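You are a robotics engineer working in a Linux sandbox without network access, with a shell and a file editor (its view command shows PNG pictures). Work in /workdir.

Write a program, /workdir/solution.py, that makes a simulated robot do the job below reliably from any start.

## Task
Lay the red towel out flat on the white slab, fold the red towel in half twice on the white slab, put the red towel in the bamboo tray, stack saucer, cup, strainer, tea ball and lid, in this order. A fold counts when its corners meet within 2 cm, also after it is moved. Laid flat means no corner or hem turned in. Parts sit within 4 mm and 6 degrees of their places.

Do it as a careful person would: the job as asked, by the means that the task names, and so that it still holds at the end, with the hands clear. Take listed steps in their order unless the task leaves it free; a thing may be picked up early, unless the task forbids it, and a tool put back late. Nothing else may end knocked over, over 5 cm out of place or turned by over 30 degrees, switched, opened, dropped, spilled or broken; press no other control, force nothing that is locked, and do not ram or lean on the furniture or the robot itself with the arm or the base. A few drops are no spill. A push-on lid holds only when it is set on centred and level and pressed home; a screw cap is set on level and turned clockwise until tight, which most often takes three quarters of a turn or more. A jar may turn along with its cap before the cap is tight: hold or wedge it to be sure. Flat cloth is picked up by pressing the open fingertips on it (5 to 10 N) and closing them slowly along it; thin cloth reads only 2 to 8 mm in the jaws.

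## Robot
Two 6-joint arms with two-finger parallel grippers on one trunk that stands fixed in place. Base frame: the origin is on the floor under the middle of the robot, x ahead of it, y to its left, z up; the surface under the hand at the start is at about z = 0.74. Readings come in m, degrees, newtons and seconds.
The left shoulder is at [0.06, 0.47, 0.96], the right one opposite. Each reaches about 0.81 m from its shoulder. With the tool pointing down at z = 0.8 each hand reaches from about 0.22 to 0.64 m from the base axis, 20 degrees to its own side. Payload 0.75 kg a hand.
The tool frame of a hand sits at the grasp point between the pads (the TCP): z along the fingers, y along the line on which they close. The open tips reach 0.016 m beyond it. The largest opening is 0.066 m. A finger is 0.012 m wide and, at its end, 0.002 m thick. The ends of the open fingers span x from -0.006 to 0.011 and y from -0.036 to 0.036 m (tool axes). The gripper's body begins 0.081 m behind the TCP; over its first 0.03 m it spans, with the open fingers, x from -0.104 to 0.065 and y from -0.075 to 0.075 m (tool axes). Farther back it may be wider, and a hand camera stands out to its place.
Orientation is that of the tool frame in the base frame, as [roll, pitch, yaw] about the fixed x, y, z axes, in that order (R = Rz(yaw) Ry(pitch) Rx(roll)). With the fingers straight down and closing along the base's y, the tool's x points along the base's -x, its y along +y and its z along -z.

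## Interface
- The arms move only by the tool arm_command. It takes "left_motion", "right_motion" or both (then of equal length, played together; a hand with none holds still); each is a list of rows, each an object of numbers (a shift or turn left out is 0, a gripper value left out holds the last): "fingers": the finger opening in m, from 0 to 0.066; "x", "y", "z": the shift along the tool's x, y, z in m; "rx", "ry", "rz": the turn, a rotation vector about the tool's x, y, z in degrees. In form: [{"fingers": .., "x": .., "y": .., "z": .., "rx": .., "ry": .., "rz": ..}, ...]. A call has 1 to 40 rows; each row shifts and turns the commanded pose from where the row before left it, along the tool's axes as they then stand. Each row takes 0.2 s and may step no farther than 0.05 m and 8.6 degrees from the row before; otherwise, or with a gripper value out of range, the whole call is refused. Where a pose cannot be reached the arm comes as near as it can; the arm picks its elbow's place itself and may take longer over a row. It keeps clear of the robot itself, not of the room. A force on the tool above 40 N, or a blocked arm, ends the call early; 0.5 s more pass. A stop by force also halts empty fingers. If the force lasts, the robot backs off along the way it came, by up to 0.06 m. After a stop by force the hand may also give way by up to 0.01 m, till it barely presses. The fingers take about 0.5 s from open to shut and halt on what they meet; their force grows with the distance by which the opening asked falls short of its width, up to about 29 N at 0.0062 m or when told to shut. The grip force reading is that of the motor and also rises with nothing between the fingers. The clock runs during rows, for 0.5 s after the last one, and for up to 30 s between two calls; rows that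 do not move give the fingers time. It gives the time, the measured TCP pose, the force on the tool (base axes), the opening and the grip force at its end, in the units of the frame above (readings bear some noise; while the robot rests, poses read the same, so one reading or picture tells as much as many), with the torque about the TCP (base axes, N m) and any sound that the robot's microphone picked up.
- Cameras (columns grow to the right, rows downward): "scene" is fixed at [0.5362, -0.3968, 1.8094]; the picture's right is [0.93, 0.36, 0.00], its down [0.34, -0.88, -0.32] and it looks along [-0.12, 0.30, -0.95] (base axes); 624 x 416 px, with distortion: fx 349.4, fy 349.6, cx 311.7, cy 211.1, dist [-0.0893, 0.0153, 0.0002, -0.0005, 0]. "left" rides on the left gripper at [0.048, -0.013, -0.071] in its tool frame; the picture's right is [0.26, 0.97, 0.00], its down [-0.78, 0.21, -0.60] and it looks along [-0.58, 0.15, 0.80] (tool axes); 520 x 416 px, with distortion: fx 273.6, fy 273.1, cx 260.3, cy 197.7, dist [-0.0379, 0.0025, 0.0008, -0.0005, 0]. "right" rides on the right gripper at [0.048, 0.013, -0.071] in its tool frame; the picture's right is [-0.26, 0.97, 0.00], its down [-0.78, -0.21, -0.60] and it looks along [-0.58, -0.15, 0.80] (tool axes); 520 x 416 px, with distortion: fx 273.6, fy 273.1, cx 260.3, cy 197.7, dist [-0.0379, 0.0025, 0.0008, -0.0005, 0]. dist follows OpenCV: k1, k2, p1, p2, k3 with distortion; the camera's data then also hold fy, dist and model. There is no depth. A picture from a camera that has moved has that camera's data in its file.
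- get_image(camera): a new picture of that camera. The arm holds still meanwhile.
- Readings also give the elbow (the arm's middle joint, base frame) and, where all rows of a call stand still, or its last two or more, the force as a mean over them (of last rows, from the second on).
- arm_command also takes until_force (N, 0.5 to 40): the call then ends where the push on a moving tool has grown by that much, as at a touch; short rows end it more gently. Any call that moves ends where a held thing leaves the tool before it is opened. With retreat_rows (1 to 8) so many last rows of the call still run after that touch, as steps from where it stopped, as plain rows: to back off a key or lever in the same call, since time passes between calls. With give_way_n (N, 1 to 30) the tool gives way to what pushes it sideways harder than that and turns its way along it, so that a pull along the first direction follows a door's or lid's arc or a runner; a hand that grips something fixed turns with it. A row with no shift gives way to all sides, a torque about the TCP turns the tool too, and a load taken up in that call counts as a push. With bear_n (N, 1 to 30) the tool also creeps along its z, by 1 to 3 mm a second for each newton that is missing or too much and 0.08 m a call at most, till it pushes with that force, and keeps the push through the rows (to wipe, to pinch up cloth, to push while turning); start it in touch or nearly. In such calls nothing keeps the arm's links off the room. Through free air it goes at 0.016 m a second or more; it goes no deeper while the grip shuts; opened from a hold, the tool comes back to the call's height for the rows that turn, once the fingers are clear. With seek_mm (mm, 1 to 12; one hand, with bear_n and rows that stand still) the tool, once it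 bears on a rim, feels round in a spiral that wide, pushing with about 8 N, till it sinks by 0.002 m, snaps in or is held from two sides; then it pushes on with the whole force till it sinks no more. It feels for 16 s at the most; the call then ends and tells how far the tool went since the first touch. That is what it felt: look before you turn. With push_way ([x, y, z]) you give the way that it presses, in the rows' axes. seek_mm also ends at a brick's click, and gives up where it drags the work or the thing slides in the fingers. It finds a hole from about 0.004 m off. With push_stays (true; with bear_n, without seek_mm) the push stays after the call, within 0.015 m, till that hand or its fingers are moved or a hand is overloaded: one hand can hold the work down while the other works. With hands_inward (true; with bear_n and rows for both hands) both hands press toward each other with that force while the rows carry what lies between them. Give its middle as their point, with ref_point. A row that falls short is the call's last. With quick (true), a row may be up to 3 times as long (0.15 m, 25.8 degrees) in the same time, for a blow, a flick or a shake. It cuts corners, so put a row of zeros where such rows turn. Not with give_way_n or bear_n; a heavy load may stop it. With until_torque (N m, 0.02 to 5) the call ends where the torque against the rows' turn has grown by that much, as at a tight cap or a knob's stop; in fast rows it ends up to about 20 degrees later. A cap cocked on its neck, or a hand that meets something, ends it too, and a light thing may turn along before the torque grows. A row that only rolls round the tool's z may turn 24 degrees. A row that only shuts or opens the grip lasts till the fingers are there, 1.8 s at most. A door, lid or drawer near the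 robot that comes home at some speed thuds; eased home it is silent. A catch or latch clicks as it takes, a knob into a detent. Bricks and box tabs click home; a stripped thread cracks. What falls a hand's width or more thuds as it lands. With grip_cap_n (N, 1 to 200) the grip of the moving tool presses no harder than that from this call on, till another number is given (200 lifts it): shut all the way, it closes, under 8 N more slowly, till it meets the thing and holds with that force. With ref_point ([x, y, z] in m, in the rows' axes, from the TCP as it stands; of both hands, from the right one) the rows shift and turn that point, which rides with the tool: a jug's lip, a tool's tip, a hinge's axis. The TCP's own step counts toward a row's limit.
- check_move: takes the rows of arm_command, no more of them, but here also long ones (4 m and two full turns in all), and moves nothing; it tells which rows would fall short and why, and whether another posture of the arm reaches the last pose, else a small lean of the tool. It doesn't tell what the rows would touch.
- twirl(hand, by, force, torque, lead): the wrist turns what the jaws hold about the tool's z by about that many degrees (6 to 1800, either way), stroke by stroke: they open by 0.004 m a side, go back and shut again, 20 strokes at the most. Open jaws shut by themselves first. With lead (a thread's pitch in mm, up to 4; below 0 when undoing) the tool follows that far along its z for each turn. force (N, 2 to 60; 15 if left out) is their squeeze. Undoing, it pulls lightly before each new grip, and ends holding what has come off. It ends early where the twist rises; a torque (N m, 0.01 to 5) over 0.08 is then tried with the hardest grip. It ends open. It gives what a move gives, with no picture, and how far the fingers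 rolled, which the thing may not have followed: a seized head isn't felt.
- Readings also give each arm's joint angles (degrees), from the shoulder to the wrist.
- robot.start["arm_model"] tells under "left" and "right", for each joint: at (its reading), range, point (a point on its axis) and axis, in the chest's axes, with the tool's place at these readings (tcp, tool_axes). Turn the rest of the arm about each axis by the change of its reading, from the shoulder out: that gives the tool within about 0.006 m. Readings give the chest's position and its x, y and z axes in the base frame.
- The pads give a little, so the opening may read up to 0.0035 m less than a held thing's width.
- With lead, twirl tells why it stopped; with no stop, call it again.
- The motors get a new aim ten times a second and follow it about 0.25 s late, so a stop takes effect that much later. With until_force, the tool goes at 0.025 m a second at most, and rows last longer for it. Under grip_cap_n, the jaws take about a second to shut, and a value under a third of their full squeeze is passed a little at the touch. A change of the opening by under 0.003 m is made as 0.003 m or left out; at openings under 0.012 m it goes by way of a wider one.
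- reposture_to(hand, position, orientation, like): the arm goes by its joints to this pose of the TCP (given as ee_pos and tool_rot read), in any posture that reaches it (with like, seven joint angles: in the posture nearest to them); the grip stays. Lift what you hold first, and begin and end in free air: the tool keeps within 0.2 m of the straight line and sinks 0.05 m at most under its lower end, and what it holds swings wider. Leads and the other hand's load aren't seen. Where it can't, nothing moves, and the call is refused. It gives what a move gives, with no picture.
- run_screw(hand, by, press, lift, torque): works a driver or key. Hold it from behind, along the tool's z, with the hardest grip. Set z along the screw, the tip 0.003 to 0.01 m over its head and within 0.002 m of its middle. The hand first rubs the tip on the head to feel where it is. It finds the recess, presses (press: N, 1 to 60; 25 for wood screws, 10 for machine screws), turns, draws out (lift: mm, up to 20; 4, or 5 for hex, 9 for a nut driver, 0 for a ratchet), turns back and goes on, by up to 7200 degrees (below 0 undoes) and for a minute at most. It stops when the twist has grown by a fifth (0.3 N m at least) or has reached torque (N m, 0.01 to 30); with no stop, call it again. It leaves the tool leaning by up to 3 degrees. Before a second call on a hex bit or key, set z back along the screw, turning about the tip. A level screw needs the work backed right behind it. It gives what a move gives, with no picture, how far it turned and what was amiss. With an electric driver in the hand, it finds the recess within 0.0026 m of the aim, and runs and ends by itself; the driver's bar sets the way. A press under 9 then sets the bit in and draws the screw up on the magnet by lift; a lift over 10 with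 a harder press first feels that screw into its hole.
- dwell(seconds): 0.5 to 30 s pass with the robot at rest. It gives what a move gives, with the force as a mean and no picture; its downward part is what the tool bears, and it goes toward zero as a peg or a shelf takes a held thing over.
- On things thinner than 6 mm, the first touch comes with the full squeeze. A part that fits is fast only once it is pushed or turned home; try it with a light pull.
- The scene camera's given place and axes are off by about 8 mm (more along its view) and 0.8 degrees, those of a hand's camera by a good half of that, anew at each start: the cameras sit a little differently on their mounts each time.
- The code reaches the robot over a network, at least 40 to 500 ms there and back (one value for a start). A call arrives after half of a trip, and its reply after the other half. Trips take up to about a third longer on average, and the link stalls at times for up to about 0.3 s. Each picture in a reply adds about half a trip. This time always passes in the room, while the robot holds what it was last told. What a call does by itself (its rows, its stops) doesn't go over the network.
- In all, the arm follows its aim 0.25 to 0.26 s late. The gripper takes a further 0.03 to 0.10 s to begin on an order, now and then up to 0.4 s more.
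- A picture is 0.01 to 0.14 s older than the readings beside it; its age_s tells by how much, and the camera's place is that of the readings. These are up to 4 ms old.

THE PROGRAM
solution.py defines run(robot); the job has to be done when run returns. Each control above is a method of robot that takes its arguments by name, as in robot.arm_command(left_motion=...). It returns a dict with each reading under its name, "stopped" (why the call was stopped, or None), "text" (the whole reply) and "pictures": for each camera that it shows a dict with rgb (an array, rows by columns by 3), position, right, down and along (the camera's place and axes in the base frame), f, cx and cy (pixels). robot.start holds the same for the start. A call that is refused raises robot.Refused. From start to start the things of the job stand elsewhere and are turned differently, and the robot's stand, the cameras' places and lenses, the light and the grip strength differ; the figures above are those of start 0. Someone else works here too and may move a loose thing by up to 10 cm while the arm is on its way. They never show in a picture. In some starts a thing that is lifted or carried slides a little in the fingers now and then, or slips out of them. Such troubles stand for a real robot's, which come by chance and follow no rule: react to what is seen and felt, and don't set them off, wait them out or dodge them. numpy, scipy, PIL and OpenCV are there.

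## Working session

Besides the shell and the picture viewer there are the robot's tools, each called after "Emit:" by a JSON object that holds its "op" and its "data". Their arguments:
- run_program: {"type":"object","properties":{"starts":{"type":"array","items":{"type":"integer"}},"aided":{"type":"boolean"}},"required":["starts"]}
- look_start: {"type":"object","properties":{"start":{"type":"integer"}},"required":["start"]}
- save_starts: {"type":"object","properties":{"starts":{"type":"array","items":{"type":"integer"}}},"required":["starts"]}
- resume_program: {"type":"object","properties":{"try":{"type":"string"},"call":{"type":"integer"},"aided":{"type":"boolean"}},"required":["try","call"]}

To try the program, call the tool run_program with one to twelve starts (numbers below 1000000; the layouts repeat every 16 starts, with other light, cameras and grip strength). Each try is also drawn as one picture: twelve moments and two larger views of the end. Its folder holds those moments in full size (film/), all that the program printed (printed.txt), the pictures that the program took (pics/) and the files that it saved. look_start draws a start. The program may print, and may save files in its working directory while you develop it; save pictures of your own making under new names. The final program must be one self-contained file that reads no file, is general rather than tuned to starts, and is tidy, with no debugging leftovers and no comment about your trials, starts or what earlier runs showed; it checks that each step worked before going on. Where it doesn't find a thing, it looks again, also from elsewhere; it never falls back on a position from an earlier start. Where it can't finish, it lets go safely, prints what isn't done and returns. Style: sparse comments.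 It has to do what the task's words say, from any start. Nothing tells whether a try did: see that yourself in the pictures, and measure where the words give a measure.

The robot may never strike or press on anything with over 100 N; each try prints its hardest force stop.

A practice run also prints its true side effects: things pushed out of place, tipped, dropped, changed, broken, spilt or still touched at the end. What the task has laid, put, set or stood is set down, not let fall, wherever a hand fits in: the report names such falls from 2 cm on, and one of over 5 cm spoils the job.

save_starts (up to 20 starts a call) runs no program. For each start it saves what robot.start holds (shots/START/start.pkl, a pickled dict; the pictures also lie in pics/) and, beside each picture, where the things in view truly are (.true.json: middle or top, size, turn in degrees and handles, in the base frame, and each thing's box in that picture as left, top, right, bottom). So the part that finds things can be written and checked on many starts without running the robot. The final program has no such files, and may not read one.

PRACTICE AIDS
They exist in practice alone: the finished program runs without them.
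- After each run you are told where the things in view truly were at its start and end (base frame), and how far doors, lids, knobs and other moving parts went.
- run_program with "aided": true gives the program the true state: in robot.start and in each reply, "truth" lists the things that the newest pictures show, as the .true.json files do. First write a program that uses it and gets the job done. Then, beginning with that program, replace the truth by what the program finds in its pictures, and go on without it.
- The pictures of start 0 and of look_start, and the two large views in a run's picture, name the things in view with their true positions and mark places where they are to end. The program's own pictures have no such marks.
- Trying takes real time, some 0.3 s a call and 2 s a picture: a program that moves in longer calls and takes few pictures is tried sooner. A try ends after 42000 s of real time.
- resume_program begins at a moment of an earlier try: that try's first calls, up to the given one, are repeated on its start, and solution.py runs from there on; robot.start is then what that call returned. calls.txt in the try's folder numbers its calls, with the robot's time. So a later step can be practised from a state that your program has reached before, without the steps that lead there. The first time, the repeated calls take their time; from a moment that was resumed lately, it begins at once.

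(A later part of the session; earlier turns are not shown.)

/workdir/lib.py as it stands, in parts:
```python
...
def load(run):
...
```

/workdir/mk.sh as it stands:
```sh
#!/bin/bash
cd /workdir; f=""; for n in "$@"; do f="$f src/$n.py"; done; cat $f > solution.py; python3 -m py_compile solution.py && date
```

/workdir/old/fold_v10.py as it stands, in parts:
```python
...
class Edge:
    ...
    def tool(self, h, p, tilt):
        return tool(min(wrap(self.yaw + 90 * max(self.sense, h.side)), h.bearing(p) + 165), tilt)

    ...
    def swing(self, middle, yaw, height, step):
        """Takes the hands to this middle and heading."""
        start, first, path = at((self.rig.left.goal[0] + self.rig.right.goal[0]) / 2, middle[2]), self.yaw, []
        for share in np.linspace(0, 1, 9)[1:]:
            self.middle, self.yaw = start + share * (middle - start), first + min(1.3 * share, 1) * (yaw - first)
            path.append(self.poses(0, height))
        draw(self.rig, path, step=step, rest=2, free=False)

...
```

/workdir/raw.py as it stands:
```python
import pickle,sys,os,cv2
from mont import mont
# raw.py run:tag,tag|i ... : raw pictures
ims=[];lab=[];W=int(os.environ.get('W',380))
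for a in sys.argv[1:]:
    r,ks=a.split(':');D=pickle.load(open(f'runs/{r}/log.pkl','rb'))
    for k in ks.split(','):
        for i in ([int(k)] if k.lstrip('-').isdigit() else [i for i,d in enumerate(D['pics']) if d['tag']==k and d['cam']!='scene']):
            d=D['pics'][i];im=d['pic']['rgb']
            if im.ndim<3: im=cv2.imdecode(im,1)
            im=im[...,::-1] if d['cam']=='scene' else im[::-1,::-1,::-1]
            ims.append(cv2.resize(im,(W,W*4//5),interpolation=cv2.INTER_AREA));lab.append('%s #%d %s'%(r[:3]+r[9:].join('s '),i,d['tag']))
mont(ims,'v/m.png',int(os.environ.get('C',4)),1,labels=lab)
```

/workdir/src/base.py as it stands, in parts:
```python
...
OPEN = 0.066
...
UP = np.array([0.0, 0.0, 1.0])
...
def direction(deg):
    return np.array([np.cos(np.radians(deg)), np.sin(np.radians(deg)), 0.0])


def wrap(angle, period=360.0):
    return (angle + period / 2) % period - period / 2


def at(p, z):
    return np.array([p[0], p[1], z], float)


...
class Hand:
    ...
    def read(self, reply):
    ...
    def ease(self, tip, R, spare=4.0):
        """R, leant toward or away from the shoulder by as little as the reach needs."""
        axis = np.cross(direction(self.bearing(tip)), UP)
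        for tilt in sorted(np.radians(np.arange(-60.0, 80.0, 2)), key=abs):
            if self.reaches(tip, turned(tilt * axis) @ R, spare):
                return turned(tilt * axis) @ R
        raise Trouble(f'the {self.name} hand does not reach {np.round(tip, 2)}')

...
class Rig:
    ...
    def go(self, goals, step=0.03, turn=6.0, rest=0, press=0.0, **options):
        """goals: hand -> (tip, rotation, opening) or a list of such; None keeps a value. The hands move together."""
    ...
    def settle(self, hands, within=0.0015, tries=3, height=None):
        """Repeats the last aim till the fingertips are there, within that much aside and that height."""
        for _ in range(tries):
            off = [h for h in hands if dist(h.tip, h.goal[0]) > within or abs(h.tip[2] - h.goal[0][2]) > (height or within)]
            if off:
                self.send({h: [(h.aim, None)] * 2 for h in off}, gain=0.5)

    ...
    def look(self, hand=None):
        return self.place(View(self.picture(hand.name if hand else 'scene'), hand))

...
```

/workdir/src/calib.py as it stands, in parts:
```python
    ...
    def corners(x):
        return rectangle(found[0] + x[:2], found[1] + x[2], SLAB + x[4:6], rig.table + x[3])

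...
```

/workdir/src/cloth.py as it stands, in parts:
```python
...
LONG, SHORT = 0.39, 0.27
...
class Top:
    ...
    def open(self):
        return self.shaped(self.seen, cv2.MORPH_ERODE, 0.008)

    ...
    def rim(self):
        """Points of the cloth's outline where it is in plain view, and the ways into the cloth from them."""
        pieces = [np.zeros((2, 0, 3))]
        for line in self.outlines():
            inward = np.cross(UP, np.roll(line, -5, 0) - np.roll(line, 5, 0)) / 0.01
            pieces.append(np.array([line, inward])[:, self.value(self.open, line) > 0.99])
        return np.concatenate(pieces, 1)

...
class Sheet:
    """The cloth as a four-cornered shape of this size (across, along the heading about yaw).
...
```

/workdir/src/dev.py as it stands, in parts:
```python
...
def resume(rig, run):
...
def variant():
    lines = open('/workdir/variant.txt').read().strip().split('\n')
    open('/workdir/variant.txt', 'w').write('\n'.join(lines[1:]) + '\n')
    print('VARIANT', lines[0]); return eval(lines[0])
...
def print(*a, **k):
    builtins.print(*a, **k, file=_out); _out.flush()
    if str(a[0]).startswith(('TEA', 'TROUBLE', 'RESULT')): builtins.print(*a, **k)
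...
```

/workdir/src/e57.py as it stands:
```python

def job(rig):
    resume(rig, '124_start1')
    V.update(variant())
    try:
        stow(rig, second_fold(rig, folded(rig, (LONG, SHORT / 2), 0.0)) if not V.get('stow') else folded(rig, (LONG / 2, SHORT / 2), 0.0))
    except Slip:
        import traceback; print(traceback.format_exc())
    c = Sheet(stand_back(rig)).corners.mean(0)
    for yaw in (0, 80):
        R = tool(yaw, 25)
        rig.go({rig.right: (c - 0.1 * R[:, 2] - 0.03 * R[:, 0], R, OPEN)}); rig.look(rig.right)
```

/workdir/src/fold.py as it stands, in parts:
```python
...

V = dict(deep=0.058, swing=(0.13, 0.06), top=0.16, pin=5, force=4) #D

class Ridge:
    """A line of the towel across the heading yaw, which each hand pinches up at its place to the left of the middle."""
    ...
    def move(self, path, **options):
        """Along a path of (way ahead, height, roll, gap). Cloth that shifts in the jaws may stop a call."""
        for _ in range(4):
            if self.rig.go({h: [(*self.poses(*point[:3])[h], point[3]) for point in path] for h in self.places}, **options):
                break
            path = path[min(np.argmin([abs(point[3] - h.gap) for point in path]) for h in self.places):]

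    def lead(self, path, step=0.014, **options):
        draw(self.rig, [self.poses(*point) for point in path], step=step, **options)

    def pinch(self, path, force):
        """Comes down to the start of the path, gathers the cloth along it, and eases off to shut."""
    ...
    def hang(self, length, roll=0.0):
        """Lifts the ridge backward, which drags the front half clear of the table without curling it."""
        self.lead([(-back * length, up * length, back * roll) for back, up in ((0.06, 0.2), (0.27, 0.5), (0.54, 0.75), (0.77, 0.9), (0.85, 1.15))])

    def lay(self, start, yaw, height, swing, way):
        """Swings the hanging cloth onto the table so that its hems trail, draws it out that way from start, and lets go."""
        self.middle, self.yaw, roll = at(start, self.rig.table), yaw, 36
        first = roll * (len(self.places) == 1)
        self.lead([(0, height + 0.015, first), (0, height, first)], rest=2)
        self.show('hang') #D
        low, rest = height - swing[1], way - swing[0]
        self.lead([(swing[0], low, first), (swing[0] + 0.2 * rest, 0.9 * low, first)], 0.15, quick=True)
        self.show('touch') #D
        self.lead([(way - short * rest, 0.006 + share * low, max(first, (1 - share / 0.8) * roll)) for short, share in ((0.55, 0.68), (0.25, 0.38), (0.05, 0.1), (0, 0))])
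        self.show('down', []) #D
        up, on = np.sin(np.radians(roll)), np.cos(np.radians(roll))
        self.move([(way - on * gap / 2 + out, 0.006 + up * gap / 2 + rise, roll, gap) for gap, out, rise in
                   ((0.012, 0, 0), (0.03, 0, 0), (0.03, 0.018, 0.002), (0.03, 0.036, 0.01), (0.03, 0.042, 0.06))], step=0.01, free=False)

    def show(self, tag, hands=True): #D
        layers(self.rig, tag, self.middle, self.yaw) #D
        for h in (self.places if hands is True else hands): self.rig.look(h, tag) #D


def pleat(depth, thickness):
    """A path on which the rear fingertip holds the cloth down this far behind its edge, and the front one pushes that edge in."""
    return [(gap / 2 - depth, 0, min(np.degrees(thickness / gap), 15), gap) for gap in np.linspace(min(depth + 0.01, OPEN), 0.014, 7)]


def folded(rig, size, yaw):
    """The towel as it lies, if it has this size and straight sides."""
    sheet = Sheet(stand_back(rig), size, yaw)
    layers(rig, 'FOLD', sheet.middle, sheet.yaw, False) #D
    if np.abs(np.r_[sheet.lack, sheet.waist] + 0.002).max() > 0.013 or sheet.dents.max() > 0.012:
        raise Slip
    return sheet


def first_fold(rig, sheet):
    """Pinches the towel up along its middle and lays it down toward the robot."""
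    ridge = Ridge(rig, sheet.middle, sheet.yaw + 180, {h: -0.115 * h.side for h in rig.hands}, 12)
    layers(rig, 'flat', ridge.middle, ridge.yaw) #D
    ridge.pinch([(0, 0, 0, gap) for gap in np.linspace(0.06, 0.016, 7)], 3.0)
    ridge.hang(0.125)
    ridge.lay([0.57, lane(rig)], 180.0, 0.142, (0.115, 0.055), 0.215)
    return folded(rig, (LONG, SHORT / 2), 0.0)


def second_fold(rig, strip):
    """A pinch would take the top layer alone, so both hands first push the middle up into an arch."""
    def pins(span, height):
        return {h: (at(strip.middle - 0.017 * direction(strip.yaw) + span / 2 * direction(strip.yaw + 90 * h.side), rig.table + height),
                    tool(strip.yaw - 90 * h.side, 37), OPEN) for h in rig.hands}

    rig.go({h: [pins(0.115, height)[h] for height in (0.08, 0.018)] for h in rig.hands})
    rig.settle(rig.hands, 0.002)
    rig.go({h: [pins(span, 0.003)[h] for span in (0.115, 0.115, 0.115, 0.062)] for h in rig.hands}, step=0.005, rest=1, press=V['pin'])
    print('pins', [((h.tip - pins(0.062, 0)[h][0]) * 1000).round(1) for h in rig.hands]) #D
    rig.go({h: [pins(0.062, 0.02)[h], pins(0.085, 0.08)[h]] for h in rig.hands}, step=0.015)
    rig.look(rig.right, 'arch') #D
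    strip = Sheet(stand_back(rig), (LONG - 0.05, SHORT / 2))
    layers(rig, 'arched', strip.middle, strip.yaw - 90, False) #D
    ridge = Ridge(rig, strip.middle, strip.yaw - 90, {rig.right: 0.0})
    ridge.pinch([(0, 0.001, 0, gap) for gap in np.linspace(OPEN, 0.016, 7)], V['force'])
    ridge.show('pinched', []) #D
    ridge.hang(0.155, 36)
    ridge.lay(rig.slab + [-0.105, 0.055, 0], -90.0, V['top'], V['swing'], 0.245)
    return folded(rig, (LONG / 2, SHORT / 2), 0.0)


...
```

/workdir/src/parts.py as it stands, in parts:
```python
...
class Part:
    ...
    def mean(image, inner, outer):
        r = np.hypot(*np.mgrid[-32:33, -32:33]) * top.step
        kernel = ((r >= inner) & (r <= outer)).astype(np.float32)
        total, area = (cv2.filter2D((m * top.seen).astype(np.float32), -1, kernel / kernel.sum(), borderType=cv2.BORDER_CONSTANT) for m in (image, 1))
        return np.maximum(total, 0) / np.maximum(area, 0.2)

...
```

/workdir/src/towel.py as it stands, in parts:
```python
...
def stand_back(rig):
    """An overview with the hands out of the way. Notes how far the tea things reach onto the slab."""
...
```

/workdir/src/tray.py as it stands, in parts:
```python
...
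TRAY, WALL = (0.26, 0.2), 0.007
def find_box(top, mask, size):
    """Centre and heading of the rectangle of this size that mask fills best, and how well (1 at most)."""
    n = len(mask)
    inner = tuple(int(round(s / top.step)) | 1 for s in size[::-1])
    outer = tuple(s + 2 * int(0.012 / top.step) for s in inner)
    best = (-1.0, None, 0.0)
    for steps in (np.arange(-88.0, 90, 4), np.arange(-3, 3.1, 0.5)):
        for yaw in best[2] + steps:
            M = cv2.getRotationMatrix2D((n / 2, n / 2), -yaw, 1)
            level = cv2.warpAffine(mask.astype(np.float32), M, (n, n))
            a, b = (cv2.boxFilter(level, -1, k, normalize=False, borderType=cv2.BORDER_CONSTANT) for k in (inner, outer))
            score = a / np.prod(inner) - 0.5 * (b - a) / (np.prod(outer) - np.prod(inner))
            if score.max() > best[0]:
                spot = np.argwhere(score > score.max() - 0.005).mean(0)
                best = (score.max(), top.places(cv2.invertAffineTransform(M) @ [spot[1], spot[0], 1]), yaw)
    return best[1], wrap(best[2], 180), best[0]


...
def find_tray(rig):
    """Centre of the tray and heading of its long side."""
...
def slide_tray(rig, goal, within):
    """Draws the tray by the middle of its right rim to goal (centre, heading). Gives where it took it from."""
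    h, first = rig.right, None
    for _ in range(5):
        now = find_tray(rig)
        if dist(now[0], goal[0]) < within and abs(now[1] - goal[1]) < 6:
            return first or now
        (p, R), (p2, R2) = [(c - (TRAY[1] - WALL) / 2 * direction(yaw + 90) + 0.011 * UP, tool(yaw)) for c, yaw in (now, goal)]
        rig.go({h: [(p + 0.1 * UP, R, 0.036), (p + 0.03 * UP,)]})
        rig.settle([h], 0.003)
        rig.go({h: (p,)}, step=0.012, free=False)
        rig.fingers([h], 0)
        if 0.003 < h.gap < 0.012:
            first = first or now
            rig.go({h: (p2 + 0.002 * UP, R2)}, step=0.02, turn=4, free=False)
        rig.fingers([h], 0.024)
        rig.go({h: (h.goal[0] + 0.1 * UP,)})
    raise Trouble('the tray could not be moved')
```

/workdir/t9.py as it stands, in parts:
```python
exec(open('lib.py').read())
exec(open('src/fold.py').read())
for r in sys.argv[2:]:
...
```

View /workdir/v/m.png

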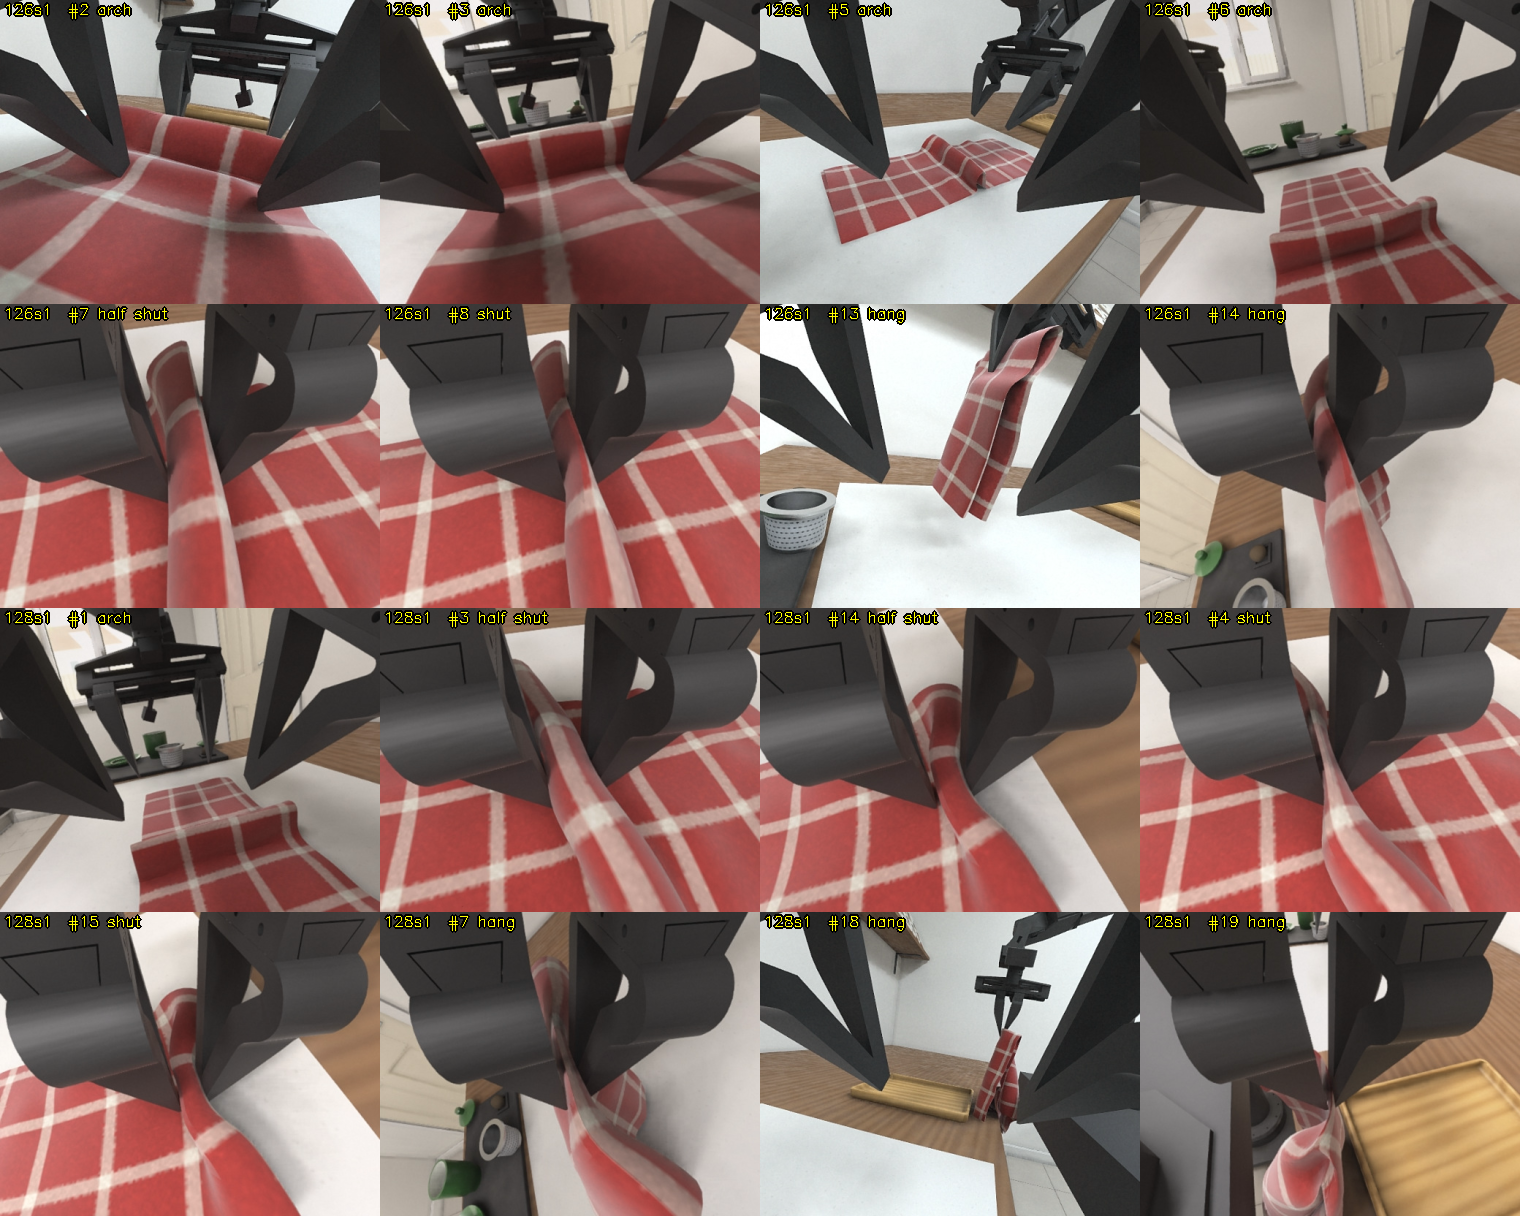

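```bash
cd /workdir && cp src/fold.py old/fold_v10.py && python3 - <<'E'
import re
s=open('src/fold.py').read()
s=s.replace("V = dict(deep=0.058, swing=(0.13, 0.06), top=0.16, pin=5, force=4) #D","V = dict(span=0.12, swing=(0.13, 0.06), top=0.16, pin=5, force=2, gap=0.058, end=0, rim=0.05) #D\nTOWARD = -75.0      # heading in which the second fold is laid and drawn into the tray\nROLL = 36.0")
a=s.index("    def lay(self"); b=s.index("    def show(")
s=s[:a]+'''    def lay(self, start, yaw, height, swing, way, first, last):
        """Swings the hanging cloth onto the table so that its hems trail, and draws it out that way, from the first roll to the last."""
        self.middle, self.yaw = at(start, self.rig.table), yaw
        self.lead([(0, height + 0.015, first), (0, height, first)], rest=2)
        self.show('hang') #D
        low, rest = height - swing[1], way - swing[0]
        self.lead([(swing[0], low, first), (swing[0] + 0.2 * rest, 0.9 * low, first)], 0.15, quick=True)
        self.show('touch') #D
        self.lead([(way - short * rest, 0.006 + share * low, last + share * (first - last)) for short, share in ((0.55, 0.68), (0.25, 0.38), (0.05, 0.1), (0, 0))])
        self.show('down', []) #D
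        self.middle += way * direction(yaw)

    def release(self):
        self.move([astride(out, 0.006 + rise, gap) for gap, out, rise in
                   ((0.012, 0, 0), (0.03, 0, 0), (0.03, 0.018, 0.002), (0.03, 0.036, 0.01), (0.03, 0.042, 0.06))], step=0.01, free=False)

'''+s[b:]
a=s.index("def pleat("); b=s.index("def folded(")
s=s[:a]+'''def astride(ahead, height, gap):
    """The rolled jaws with their lower fingertip there."""
    return ahead - np.cos(np.radians(ROLL)) * gap / 2, height + np.sin(np.radians(ROLL)) * gap / 2, ROLL, gap


'''+s[b:]
s=s.replace("(0.115, 0.055), 0.215)\n","(0.115, 0.055), 0.215, 0, ROLL)\n    ridge.release()\n")
s=s.replace("pins(0.115, height)","pins(V['span'], height)").replace("(0.115, 0.115, 0.115, 0.062)","[V['span']] * 3 + [0.062]")
a=s.index("    ridge = Ridge(rig, strip.middle")
s=s[:a]+'''    ridge = Ridge(rig, strip.middle + 0.003 * direction(strip.yaw + 90), strip.yaw - 90, {rig.right: 0.0})
    ridge.pinch([(0, 0.001, 0, gap) for gap in np.linspace(V['gap'], 0.016, 7)], V['force'])
    ridge.show('pinched', []) #D
    ridge.hang(0.155, 30)
    ridge.lay(rig.slab + [-0.14, 0.05, 0], TOWARD, V['top'], V['swing'], 0.245, 30, V['end'])
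    ridge.move([(gap / 2, 0.007, V['end'], gap) for gap in (0.012, 0.03, 0.05, OPEN)] + [(OPEN / 2, 0.08, 0, OPEN)], step=0.012, free=False)
    ridge.show('freed') #D
    return folded(rig, (LONG / 2, SHORT / 2), TOWARD + 90), ridge


def stow(rig, packet, ridge):
    """Takes the packet by its raised fold and draws it into the tray over the near rim."""
    centre, yaw = find_tray(rig)
    path = [astride(0.8 * gap, 0.004, gap) for gap in np.linspace(OPEN, 0.012, 8)]
    ridge.move([astride(0.065, height, OPEN) for height in (0.07, 0.015)])
    rig.settle([rig.right], 0.002)
    ridge.move([astride(0.065, 0.004, OPEN)], step=0.005, free=False)
    ridge.show('before') #D
    ridge.move(path, step=0.006, free=False)
    ridge.show('half shut') #D
    ridge.move([astride(0.002, 0.006, 0)] * 2, free=False)
    ridge.show('shut') #D
    ridge.lead([(0.02, 0.03, ROLL), (0.06, V['rim'], ROLL)])
    ridge.middle, ridge.yaw = centre + 0.006 * direction(yaw + 90), yaw
    ridge.lead([(-0.13, V['rim'], ROLL), (-0.04, V['rim'], ROLL)])
    ridge.show('rim') #D
    ridge.lead([(0.02, 0.04, ROLL), (0.06, 0.014, ROLL)])
    ridge.show('down') #D
    ridge.middle += 0.06 * direction(yaw) + 0.008 * UP
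    ridge.release()
    return folded(rig, (SHORT / 2, LONG / 2), yaw)
'''
open('src/fold.py','w').write(s)
s=open('src/tray.py').read()
s=s.replace("return best[1], wrap(best[2], 180), best[0]","return best[1], wrap(best[2] + 30, 180) - 30, best[0]")
a=s.index("        (p, R), (p2, R2) ="); b=s.index("        rig.go({h: [(p + 0.1")
s=s[:a]+'''        stages = [[a + share * (b - a) for a, b in zip(now, goal)] for share in np.linspace(0, 1, 5)]
        (p, R), *path = [(c - (TRAY[1] - WALL) / 2 * direction(yaw + 90) + 0.011 * UP, tool(yaw)) for c, yaw in stages]
'''+s[b:]
s=s.replace("rig.go({h: (p2 + 0.002 * UP, R2)}, step=0.02, turn=4, free=False)","rig.go({h: [(p + 0.002 * UP, R) for p, R in path]}, step=0.02, turn=4, free=False)")
s+='''

def aside(rig):
    """The tray's place while the towel is worked on."""
    return np.array([rig.slab[0] + 0.01, min(-0.52, rig.slab[1] - 0.48), rig.table]), TOWARD
'''
open('src/tray.py','w').write(s)
open('src/e57.py','w').write('''
def job(rig):
    resume(rig, '124_start1')
    V.update(variant())
    try:
        if V.get('tray'): slide_tray(rig, aside(rig), 0.02)
        stow(rig, *second_fold(rig, folded(rig, (LONG, SHORT / 2), 0.0)))
    except Slip:
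        import traceback; print(traceback.format_exc())
    c = Sheet(stand_back(rig)).corners.mean(0)
    for yaw in (0, 80):
        R = tool(yaw, 25)
        rig.go({rig.right: (c - 0.1 * R[:, 2] - 0.03 * R[:, 0], R, OPEN)}); rig.look(rig.right)
''')
E
sed -i 's/        raise Slip\n    return sheet/XX/' src/fold.py
python3 - <<'E'
s=open('/workdir/src/fold.py').read()
s=s.replace("or sheet.dents.max() > 0.012:\n        raise Slip","or sheet.dents.max() > 0.012:\n        if V.get('lax'): print('LAX'); return sheet #D\n        raise Slip")
open('/workdir/src/fold.py','w').write(s)
E
./mk.sh base cam calib cloth dev towel flat tray fold e57; echo "dict(tray=1,lax=1)" > variant.txt
```

```text
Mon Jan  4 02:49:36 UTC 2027
```

Emit:
{"op": "resume_program", "data": {"try": "128_start1", "call": 170, "aided": true}}

```text
start 1: the program ran to its end; ended at 376 s after 80 calls; force stops 0; side effects: towel tray was pushed out of place; picture: runs/129_start1/film.png
truly, at the start (base frame, m): red towel middle [0.51, 0.071, 0.762], its own corners [[0.546, 0.179, 0.742], [0.462, 0.063, 0.741], [0.536, -0.044, 0.741], [0.604, 0.169, 0.741]], 24% lying open; white slab top [0.448, -0.02, 0.74], turned -90.0 degrees; towel tray top [0.408, -0.339, 0.746], turned -89.0 degrees; green saucer middle [0.306, 0.364, 0.757], turned -4.0 degrees; green tea cup middle [0.402, 0.37, 0.783], turned -92.0 degrees; tea strainer middle [0.427, 0.254, 0.771], turned -108.0 degrees; pressed tea ball middle [0.512, 0.271, 0.762], turned -94.0 degrees; green cup lid middle [0.548, 0.386, 0.766], turned 112.0 degrees; tea board middle [0.402, 0.323, 0.747], turned -92.0 degrees; bamboo tray middle [0.408, -0.339, 0.751], turned -89.0 degrees
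truly, at the end (base frame, m): red towel middle [0.453, -0.514, 0.75], its own corners [[0.485, -0.404, 0.751], [0.484, -0.406, 0.747], [0.482, -0.404, 0.748], [0.485, -0.403, 0.75]], 26% lying open; white slab top [0.448, -0.02, 0.74], turned -90.0 degrees; towel tray top [0.45, -0.526, 0.746], turned -164.0 degrees; green saucer middle [0.306, 0.364, 0.757], turned -4.0 degrees; green tea cup middle [0.402, 0.37, 0.783], turned -92.0 degrees; tea strainer middle [0.427, 0.254, 0.771], turned -108.0 degrees; pressed tea ball middle [0.512, 0.271, 0.762], turned -94.0 degrees; green cup lid middle [0.548, 0.386, 0.766], turned 112.0 degrees; bamboo tray middle [0.45, -0.526, 0.751], turned -164.0 degrees; tea board middle [0.402, 0.323, 0.747], turned -92.0 degrees
```

```bash
cd /workdir; cut -c1-230 runs/129_start1/mine.txt; W=380 C=4 python3 raw.py "129_start1:arch,shut,hang,touch,freed,before,half shut,rim,down,job"
```

```text
VARIANT dict(tray=1,lax=1)
   tray [ 0.4254 -0.4666  0.7557] 0.0 0.91
   tray [ 0.4304 -0.4676  0.7557] 0.0 0.88
   tray [ 0.4488 -0.5129  0.7557] -73.0 0.91
   tray [ 0.45   -0.5142  0.7557] -72.0 0.84
  [folded #4 t=293] [[492, 162, 2], [485, -224, 2], [483, -227, 1], [489, 165, 1]] open 0.52 top 0.75
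   sheet 1.063 yaw -0 [108. 103.  92. 102.] [-1. -1. -2.  4.] [5. 6. 3. 3.] [-4. -3.]
FOLD t=293 pairs 386 392 cross 4 4 all 392 [[73, 193, 2], [69, -193, 2], [67, -196, 1], [70, 196, 1]]
pins [array([8.3, 8.5, 6.8]), array([ 7.5, -7.8,  5.7])]
  [second_fold #6 t=311] [[498, 139, 2], [490, -200, 2], [489, -203, 1], [495, 143, 1]] open 0.44 top 0.775
   sheet 1.061 yaw -1 [107. 101.  97. 108.] [-1.  3.  1.  2.] [5. 4. 4. 5.] [-4. -4.]
arched t=311 pairs 338 345 cross 5 3 all 345 [[-170, 69, 2], [168, 66, 2], [171, 65, 1], [-174, 66, 1]]
   down right [1.6 2.  4.3] tilt 1
   shut right [2.7 2.1 1.6] 0.0032
pinched t=322 pairs 295 303 cross 5 5 all 303 [[-149, 68, 2], [146, 65, 2], [150, 63, 1], [-153, 65, 1]] hands [-524, -165, 292] [-2, 3, 3] 0.0659 0.0032
hang t=331 pairs 22 13 cross 13 7 all 22 [[-9, 66, 22], [13, 63, 20], [5, 63, 19], [-5, 56, 15]] hands [-454, 87, 292] [1, 1, 167] 0.0659 0.0032
touch t=332 pairs 32 7 cross 1 29 all 33 [[53, 82, 9], [84, 84, 2], [57, 76, 7], [52, 81, 8]] hands [-454, 87, 292] [152, 5, 86] 0.0659 0.0032
down t=335 pairs 25 6 cross 1 22 all 25 [[93, 67, 13], [114, 72, 1], [97, 62, 10], [93, 66, 12]] hands [-454, 87, 292] [241, -1, 14] 0.0659 0.0036
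freed t=338 pairs 24 6 cross 2 22 all 25 [[-141, 66, 13], [-121, 71, 1], [-138, 61, 10], [-142, 65, 12]] hands [-699, 87, 292] [35, -2, 78] 0.0659 0.0659
  [folded #17 t=342] [[392, -46, 13], [402, -64, 1], [388, -50, 10], [391, -45, 12]] open 0.26 top 0.764
   sheet 1.091 yaw 14 [114.  97.  93. 104.] [ 3. -3. -6. -1.] [2. 4. 6. 8.] [-5. -6.]
FOLD t=342 pairs 24 6 cross 2 22 all 25 [[66, 101, 13], [71, 81, 1], [61, 98, 10], [65, 102, 12]]
   tray [ 0.4488 -0.5129  0.7557] -73.0 0.92
   tray [ 0.45   -0.5142  0.7557] -72.0 0.84
before t=351 pairs 24 6 cross 2 22 all 25 [[-141, 66, 13], [-121, 71, 1], [-138, 61, 10], [-142, 65, 12]] hands [-700, 90, 291] [38, 0, 24] 0.0659 0.0659
half shut t=354 pairs 25 7 cross 2 22 all 25 [[-155, 66, 12], [-134, 72, 1], [-151, 61, 8], [-156, 66, 11]] hands [-700, 90, 291] [7, 1, 6] 0.0659 0.012
shut t=355 pairs 24 7 cross 2 21 all 25 [[-156, 66, 11], [-135, 71, 1], [-152, 61, 8], [-157, 66, 10]] hands [-700, 90, 291] [2, 5, 10] 0.0659 0.0038
rim t=361 pairs 11 4 cross 2 10 all 11 [[-189, 64, 7], [-180, 64, 1], [-187, 59, 5], [-189, 63, 5]] hands [-1021, 137, 291] [-42, 1, 51] 0.0659 0.0032
down t=364 pairs 5 4 cross 1 3 all 5 [[-105, 62, 11], [-103, 60, 7], [-106, 59, 8], [-106, 62, 10]] hands [-1021, 137, 291] [53, 3, 20] 0.0659 0.0038
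  [folded #30 t=370] [[483, -396, 11], [482, -398, 7], [480, -396, 8], [483, -395, 10]] open 0.26 top 0.763
   sheet 1.078 yaw -71 [116. 102. 103.  98.] [-0. -1. -0. -0.] [6. 3. 4. 4.] [-5. -3.]
FOLD t=370 pairs 5 4 cross 1 3 all 5 [[-101, 70, 11], [-99, 69, 7], [-102, 68, 8], [-102, 71, 10]]
  [job #31 t=370] [[483, -396, 11], [482, -398, 7], [480, -396, 8], [483, -395, 10]] open 0.26 top 0.763
   sheet 0.269 yaw 19 [100. 100.  98. 106.] [132. 196. 132. 196.] [3. 4. 6. 3.] [132. 190.]
```

View /workdir/v/m.png

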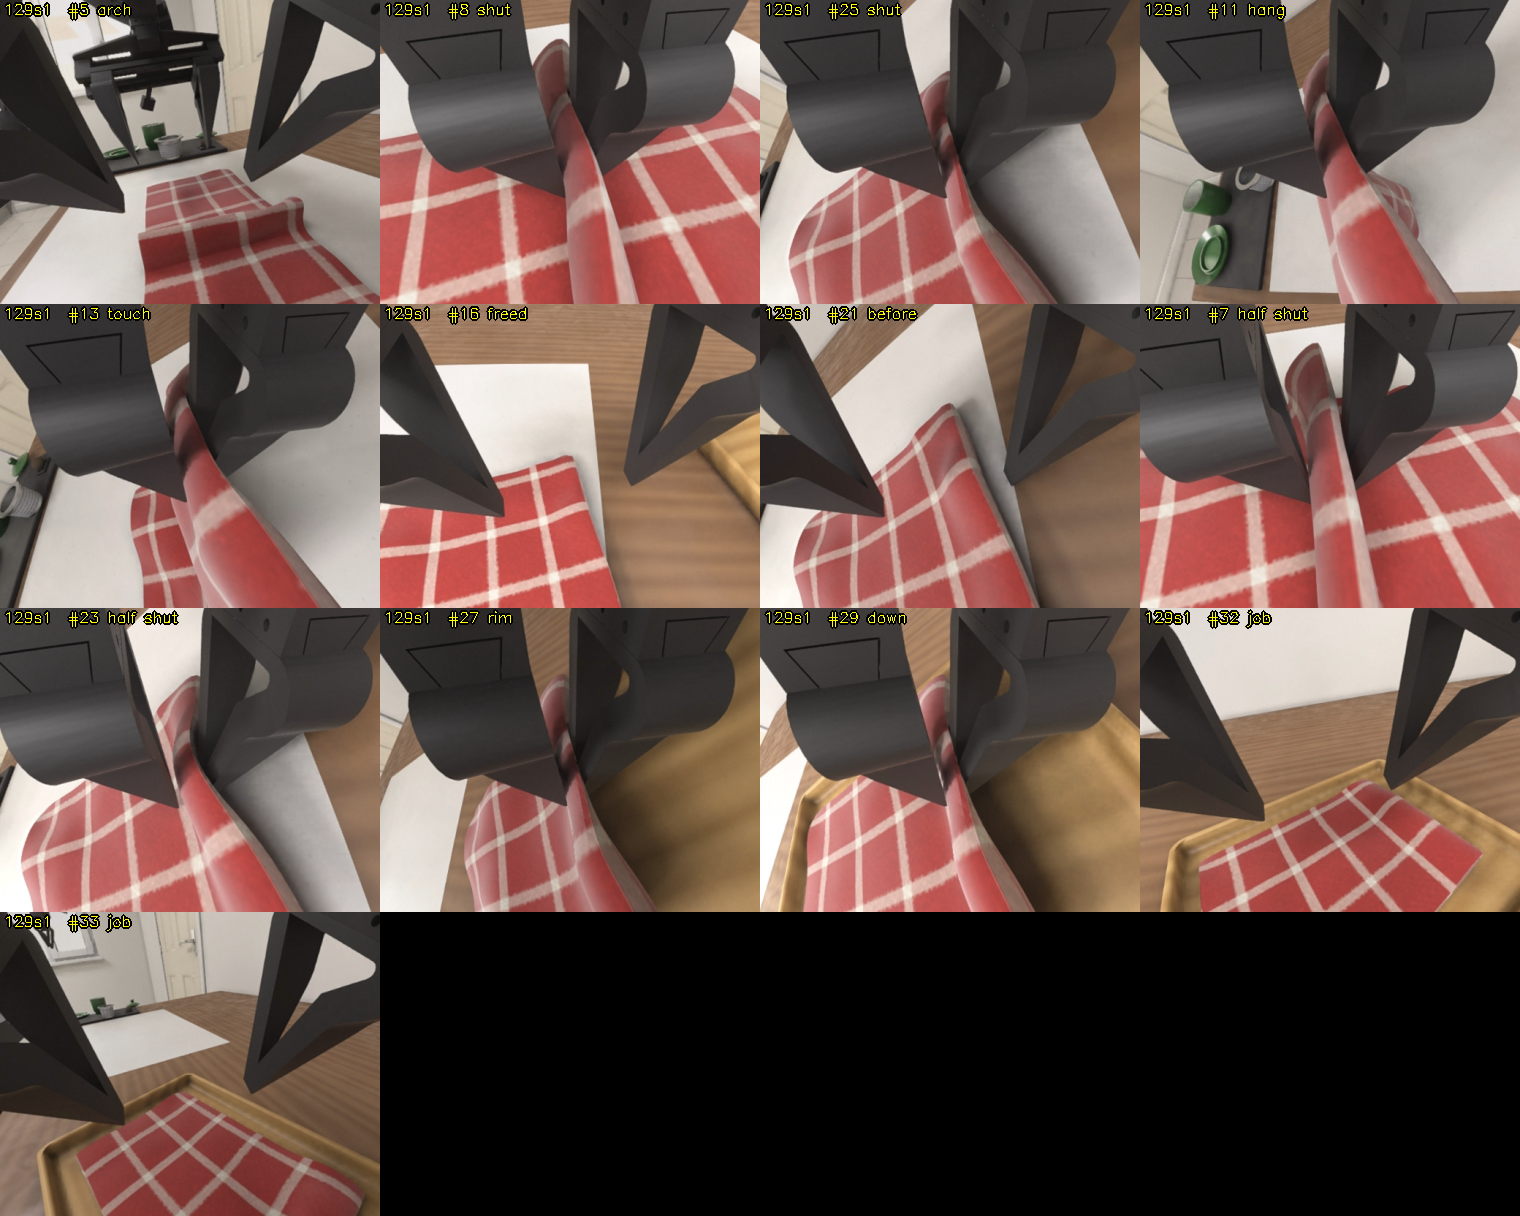

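```bash
cd /workdir
cat > chain.py <<'E'
import numpy as np, itertools
def sim(rows, L, h0, tau, damp, curl=30, lg=0.016, T=1.3):
    """rows: list of (dx,dz) per 0.2 s; vectorised over parameter arrays. Gives tip angle (deg, + = trailing) at touchdown, time, tip vx, x"""
    L,tau,damp=map(np.asarray,(L,tau,damp)); B=len(L); n=12; a=(L/n)[:,None]; dt=0.0005
    P=np.zeros((B,n+1,2)); P[:,:,1]=h0-a*np.arange(n+1); Vv=np.zeros_like(P)
    way=np.r_[[[0,0]],np.cumsum(rows,0)]; ts=0.2*np.arange(len(way))
    f1=np.zeros((B,2)); f2=np.zeros((B,2)); out=np.full((B,5),np.nan); w=np.ones(n+1); w[0]=0; peak=np.zeros(B)
    kb=9.81*lg**3/a**4
    for s in range(int(T/dt)):
        t=s*dt; u=np.array([np.interp(t,ts,way[:,k]) for k in (0,1)])
        f1+=(u-f1)*dt/tau[:,None]; f2+=(f1-f2)*dt/0.04
        D2=P[:,2:]-2*P[:,1:-1]+P[:,:-2]+0.01*(Vv[:,2:]-2*Vv[:,1:-1]+Vv[:,:-2]); F=np.zeros_like(P); F[:,2:]-=D2; F[:,1:-1]+=2*D2; F[:,:-2]-=D2
        Vv+=dt*(kb[:,:,None]*F-damp[:,None,None]*Vv); Vv[:,:,1]-=9.81*dt
        Q=P+dt*Vv; Q[:,0]=f2+[0,h0]
        for it in range(3):
            for o in (0,1):
                i=np.arange(o,n,2); d=Q[:,i+1]-Q[:,i]; l=np.linalg.norm(d,axis=2,keepdims=True); c=d*(1-a[:,:,None]/l)/(w[i]+w[i+1])[None,:,None]
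                Q[:,i]+=c*w[i][None,:,None]; Q[:,i+1]-=c*w[i+1][None,:,None]
        Vv=(Q-P)/dt; P=Q
        d=P[:,-1]-P[:,-3]; ang=np.degrees(np.arctan2(-d[:,0],-d[:,1])); peak=np.maximum(peak,np.abs(ang))
        new=np.isnan(out[:,0])&(P[:,:,1].min(1)<0.001)
        out[new]=np.c_[ang,np.full(B,t),Vv[:,-1,0],P[:,-1,0],peak][new]
        if not np.isnan(out[:,0]).any(): break
    return out
def table(name,rows,L0,h0):
    G=np.array(list(itertools.product((L0-0.012,L0,L0+0.012),(0.03,0.08,0.15),(0.5,4))))
    o=sim(np.array(rows)/1000,G[:,0],h0,G[:,1],G[:,2])
    print(name,rows,h0); print('   ang',o[:,0].round().astype(int).reshape(3,6).tolist(),' peak %.0f-%.0f'%(o[:,4].min(),o[:,4].max()),'t %.2f-%.2f'%(o[:,1].min(),o[:,1].max()),'vx %.1f..%.1f'%(o[:,2].min(),o[:,2].max()),'x %.0f..%.0f'%(o[:,3].min()*1e3,o[:,3].max()*1e3))
if __name__=='__main__':
    table('126',[(130,-60),(40,-22)],0.148,0.207)
    table('128',[(130,-60),(23,-10)],0.153,0.163)
    table('129',[(130,-68),(23,-12)],0.147,0.167)
    table('124',[(115,-55),(20,-9)],0.115,0.142)
    table('mid',[(130,-68),(23,-22)],0.148,0.185)
    table('flat first',[(130,-30),(60,-70)],0.148,0.175)
    table('back',[(-80,0),(100,-50),(40,-50)],0.148,0.18)
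    table('back',[(-80,0),(0,0),(100,-70),(30,-30)],0.148,0.18)
    table('back',[(-60,0),(100,-30),(40,-70)],0.148,0.18)
    table('back',[(-100,0),(100,-30),(40,-80)],0.148,0.18)
    table('backonly',[(-140,0),(0,-90),(30,-10)],0.148,0.18)
    table('backonly',[(-140,0),(50,-70),(30,-40)],0.148,0.18)
E
time python3 chain.py
```

```text
126 [(130, -60), (40, -22)] 0.207
   ang [[-43, 14, -43, -7, -32, -8], [37, 41, 26, 30, -5, 11], [54, 53, 43, 44, 27, 30]]  peak 40-88 t 0.33-0.69 vx -0.8..1.5 x 66..218
128 [(130, -60), (23, -10)] 0.163
   ang [[73, 67, 57, 54, 41, 40], [-1, -1, -1, -1, 1, 0], [0, 0, 0, 0, 0, 0]]  peak 0-80 t 0.00-0.30 vx -0.0..1.0 x -0..53
129 [(130, -68), (23, -12)] 0.167
   ang [[71, 66, 56, 55, 40, 41], [81, 73, 55, 48, 33, 27], [0, 0, 0, 0, 0, 0]]  peak 0-81 t 0.08-0.33 vx -0.0..1.0 x -0..57
124 [(115, -55), (20, -9)] 0.142
   ang [[47, 49, 35, 38, 16, 22], [60, 57, 46, 47, 33, 35], [70, 64, 46, 41, 29, 25]]  peak 25-70 t 0.23-0.35 vx 0.1..1.1 x 1..66
mid [(130, -68), (23, -22)] 0.185
   ang [[58, 58, 46, 49, 29, 33], [70, 66, 56, 54, 40, 40], [80, 72, 60, 54, 41, 36]]  peak 36-82 t 0.28-0.37 vx 0.3..1.2 x 8..81
flat first [(130, -30), (60, -70)] 0.175
   ang [[49, 51, 36, 39, 20, 27], [61, 58, 47, 46, 33, 35], [71, 64, 55, 51, 40, 38]]  peak 39-82 t 0.32-0.40 vx 0.5..1.2 x 30..106
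back [(-80, 0), (100, -50), (40, -50)] 0.18
   ang [[80, 61, 50, 45, 30, 31], [96, 71, 61, 54, 41, 39], [110, 79, 72, -6, 52, 9]]  peak 23-126 t 0.40-0.60 vx -0.6..1.0 x -77..-23
back [(-80, 0), (0, 0), (100, -70), (30, -30)] 0.18
   ang [[70, 62, 53, 51, 36, 37], [74, 65, 62, 53, 46, 40], [49, 51, 60, 44, 48, 30]]  peak 30-76 t 0.65-0.75 vx 0.1..1.4 x -102..-40
back [(-60, 0), (100, -30), (40, -70)] 0.18
   ang [[65, 53, 40, 38, 21, 25], [78, 61, 52, 46, 33, 32], [90, 69, 62, 53, 43, 38]]  peak 39-112 t 0.56-0.62 vx 0.3..1.1 x -44..0
back [(-100, 0), (100, -30), (40, -80)] 0.18
   ang [[111, 68, 55, 45, 30, 30], [133, 78, 66, 53, 39, 36], [144, 86, 76, 61, 48, 43]]  peak 44-145 t 0.57-0.62 vx 0.3..1.1 x -92..-39
backonly [(-140, 0), (0, -90), (30, -10)] 0.18
   ang [[-16, -48, 50, -26, 35, -4], [-49, -59, -33, -41, -11, -23], [-62, -63, -47, -48, -31, -34]]  peak 40-88 t 0.37-0.54 vx -1.9..0.2 x -224..-62
backonly [(-140, 0), (50, -70), (30, -40)] 0.18
   ang [[121, 74, 52, 53, 36, 34], [142, -40, 66, -27, 44, -5], [-39, -55, -36, -44, -21, -29]]  peak 40-149 t 0.37-0.59 vx -1.6..0.7 x -186..-68
real	0m3.307s
user	0m3.370s
sys	0m0.015s
```

```bash
cd /workdir && python3 - <<'E'
import pickle
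for r in ('124','126','128','129'):
    D=pickle.load(open(f'runs/{r}_start1/log.pkl','rb')); M=D['moves']
    for a,b in zip(M,M[1:]):
        if b['o'].get('quick'):
            print(r,b['n'],a['clock'],b['clock'],a['right']['tip'].round(3),b['right']['tip'].round(3),b['right']['goal'].round(3)); print(b['text'][:200].replace('\n','|'))
            L=open(f'runs/{r}_start1/calls.txt').read().split('\n')
            i=min((i for i,l in enumerate(L) if l[:1].isdigit()),key=lambda i:abs(float(L[i].split()[1])-b['clock']))
            print('\n'.join(l[:150] for l in L[i-2:i+2]))
E
```

```text
124 3 256.9 258.5 [ 0.568 -0.136  0.878] [ 0.458 -0.142  0.823] [ 0.455 -0.14   0.823]
clock: 258.5|left_ee_pos: [0.4647, 0.0715, 0.8498]|left_tool_rot: [179.1, 19.7, 94.3]|left_ft_force: [10.8, -9.9, -2.8]|left_wrist_torque: [0.08, 0.06, -0.06]|left_finger_gap: 0.0021|left_grip_force: 
155 257.1 s get_image
156 257.2 s get_image
157 258.5 s arm_command
158 258.6 s get_image
126 6 309.4 311.5 [0.4   0.091 0.945] [ 0.403 -0.08   0.863] [ 0.4   -0.08   0.853]
clock: 311.5|left_ee_pos: [0.2721, 0.1793, 0.8591]|left_tool_rot: [-173.1, 40.7, 153.4]|left_ft_force: [-2.1, 5.5, 1.5]|left_wrist_torque: [-0.01, 0.11, -0.18]|left_finger_gap: 0.0659|left_grip_force:
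201 309.6 s get_image
202 309.6 s get_image
203 311.5 s arm_command
204 311.6 s get_image
128 2 310.1 311.5 [0.338 0.044 0.901] [ 0.339 -0.102  0.832] [ 0.336 -0.11   0.828]
clock: 311.5|left_ee_pos: [0.2838, 0.49, 1.0459]|left_tool_rot: [-174.5, 5.5, -177.3]|left_ft_force: [-0.1, 0.5, -4.2]|left_wrist_torque: [-0.04, -0.16, 0.0]|left_finger_gap: 0.0659|left_grip_force: 0
192 310.2 s get_image
193 310.4 s get_image
194 311.5 s arm_command
195 311.6 s get_image
129 2 331.0 332.2 [0.302 0.037 0.905] [ 0.345 -0.107  0.824] [ 0.341 -0.11   0.828]
clock: 332.2|left_ee_pos: [0.2852, 0.4891, 1.0467]|left_tool_rot: [-174.6, 5.2, -177.1]|left_ft_force: [0.6, 0.0, -4.1]|left_wrist_torque: [-0.04, -0.12, 0.0]|left_finger_gap: 0.0659|left_grip_force: 
208 331.1 s get_image
209 331.2 s get_image
210 332.2 s arm_command
211 332.3 s get_image
```

```bash
cd /workdir && cat > src/e58.py <<'E'

def job(rig):
    resume(rig, '124_start1')
    v = variant(); L, R = rig.hands
    ridge = Ridge(rig, rig.slab + [-0.14, 0.05, 0], TOWARD, {R: 0.0})
    def side(ahead, z, tag):
        c = ridge.middle + ahead * direction(TOWARD) + 0.07 * direction(TOWARD + 90) + z * UP
        T = tool(-135, 45)
        p = at(c - 0.1 * direction(-135), rig.table + 0.012)
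        rig.go({L: [(p + 0.05 * UP, L.ease(p, T), OPEN), (p,)]}); rig.look(L, tag)
        rig.go({L: (p + [0.05, 0.08, 0.05],)})
    if v.get('look'): side(0, 0.02, 'hang')
    roll = v.get('roll', 30)
    ridge.lead([(0, 0.18, roll), (*np.array(v['start']) / 1000, roll)], rest=4)
    ridge.show('hang', [])
    for _ in range(1):
        ridge.lead([(*np.array(p) / 1000, roll) for p in v['rows']], 0.15, quick=True)
    ridge.show('touch', [])
    side(0.06, 0, 'touch')
    a, z = np.array(v['rows'][-1]) / 1000
    ridge.lead([(a + (0.245 - a) * s, 0.006 + (z - 0.006) * (1 - s), roll * (1 - s)) for s in (0.33, 0.67, 1)])
    ridge.show('down', [])
    side(0.1, 0, 'down')
E
./mk.sh base cam calib cloth dev towel flat tray fold e58; cat > variant.txt <<'E'
dict(look=1,start=(0,160),rows=[(130,100),(153,90)])
dict(start=(80,180),rows=[(0,180),(100,130),(140,80)])
dict(start=(0,185),rows=[(125,125),(190,70)])
E
```

```text
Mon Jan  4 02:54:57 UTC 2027
```

Emit:
{"op": "resume_program", "data": {"try": "129_start1", "call": 209, "aided": true}}

```text
start 1: the program ran to its end; ended at 352 s after 15 calls; force stops 0; side effects: towel tray was pushed out of place; tea towel is still touched; picture: runs/130_start1/film.png
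truly, at the start (base frame, m): red towel middle [0.51, 0.071, 0.762], its own corners [[0.546, 0.179, 0.742], [0.462, 0.063, 0.741], [0.536, -0.044, 0.741], [0.604, 0.169, 0.741]], 24% lying open; white slab top [0.448, -0.02, 0.74], turned -90.0 degrees; towel tray top [0.408, -0.339, 0.746], turned -89.0 degrees; green saucer middle [0.306, 0.364, 0.757], turned -4.0 degrees; green tea cup middle [0.402, 0.37, 0.783], turned -92.0 degrees; tea strainer middle [0.427, 0.254, 0.771], turned -108.0 degrees; pressed tea ball middle [0.512, 0.271, 0.762], turned -94.0 degrees; green cup lid middle [0.548, 0.386, 0.766], turned 112.0 degrees; tea board middle [0.402, 0.323, 0.747], turned -92.0 degrees; bamboo tray middle [0.408, -0.339, 0.751], turned -89.0 degrees
truly, at the end (base frame, m): red towel middle [0.359, -0.145, 0.75], its own corners [[0.398, -0.037, 0.746], [0.404, -0.053, 0.741], [0.394, -0.042, 0.743], [0.398, -0.037, 0.744]], 22% lying open; white slab top [0.448, -0.02, 0.74], turned -90.0 degrees; towel tray top [0.449, -0.523, 0.746], turned -164.0 degrees; green saucer middle [0.306, 0.364, 0.757], turned -4.0 degrees; green tea cup middle [0.402, 0.37, 0.783], turned -92.0 degrees; tea strainer middle [0.427, 0.254, 0.771], turned -108.0 degrees; pressed tea ball middle [0.512, 0.271, 0.762], turned -94.0 degrees; green cup lid middle [0.548, 0.386, 0.766], turned 112.0 degrees; tea board middle [0.402, 0.323, 0.747], turned -92.0 degrees; bamboo tray middle [0.449, -0.523, 0.751], turned -164.0 degrees
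```

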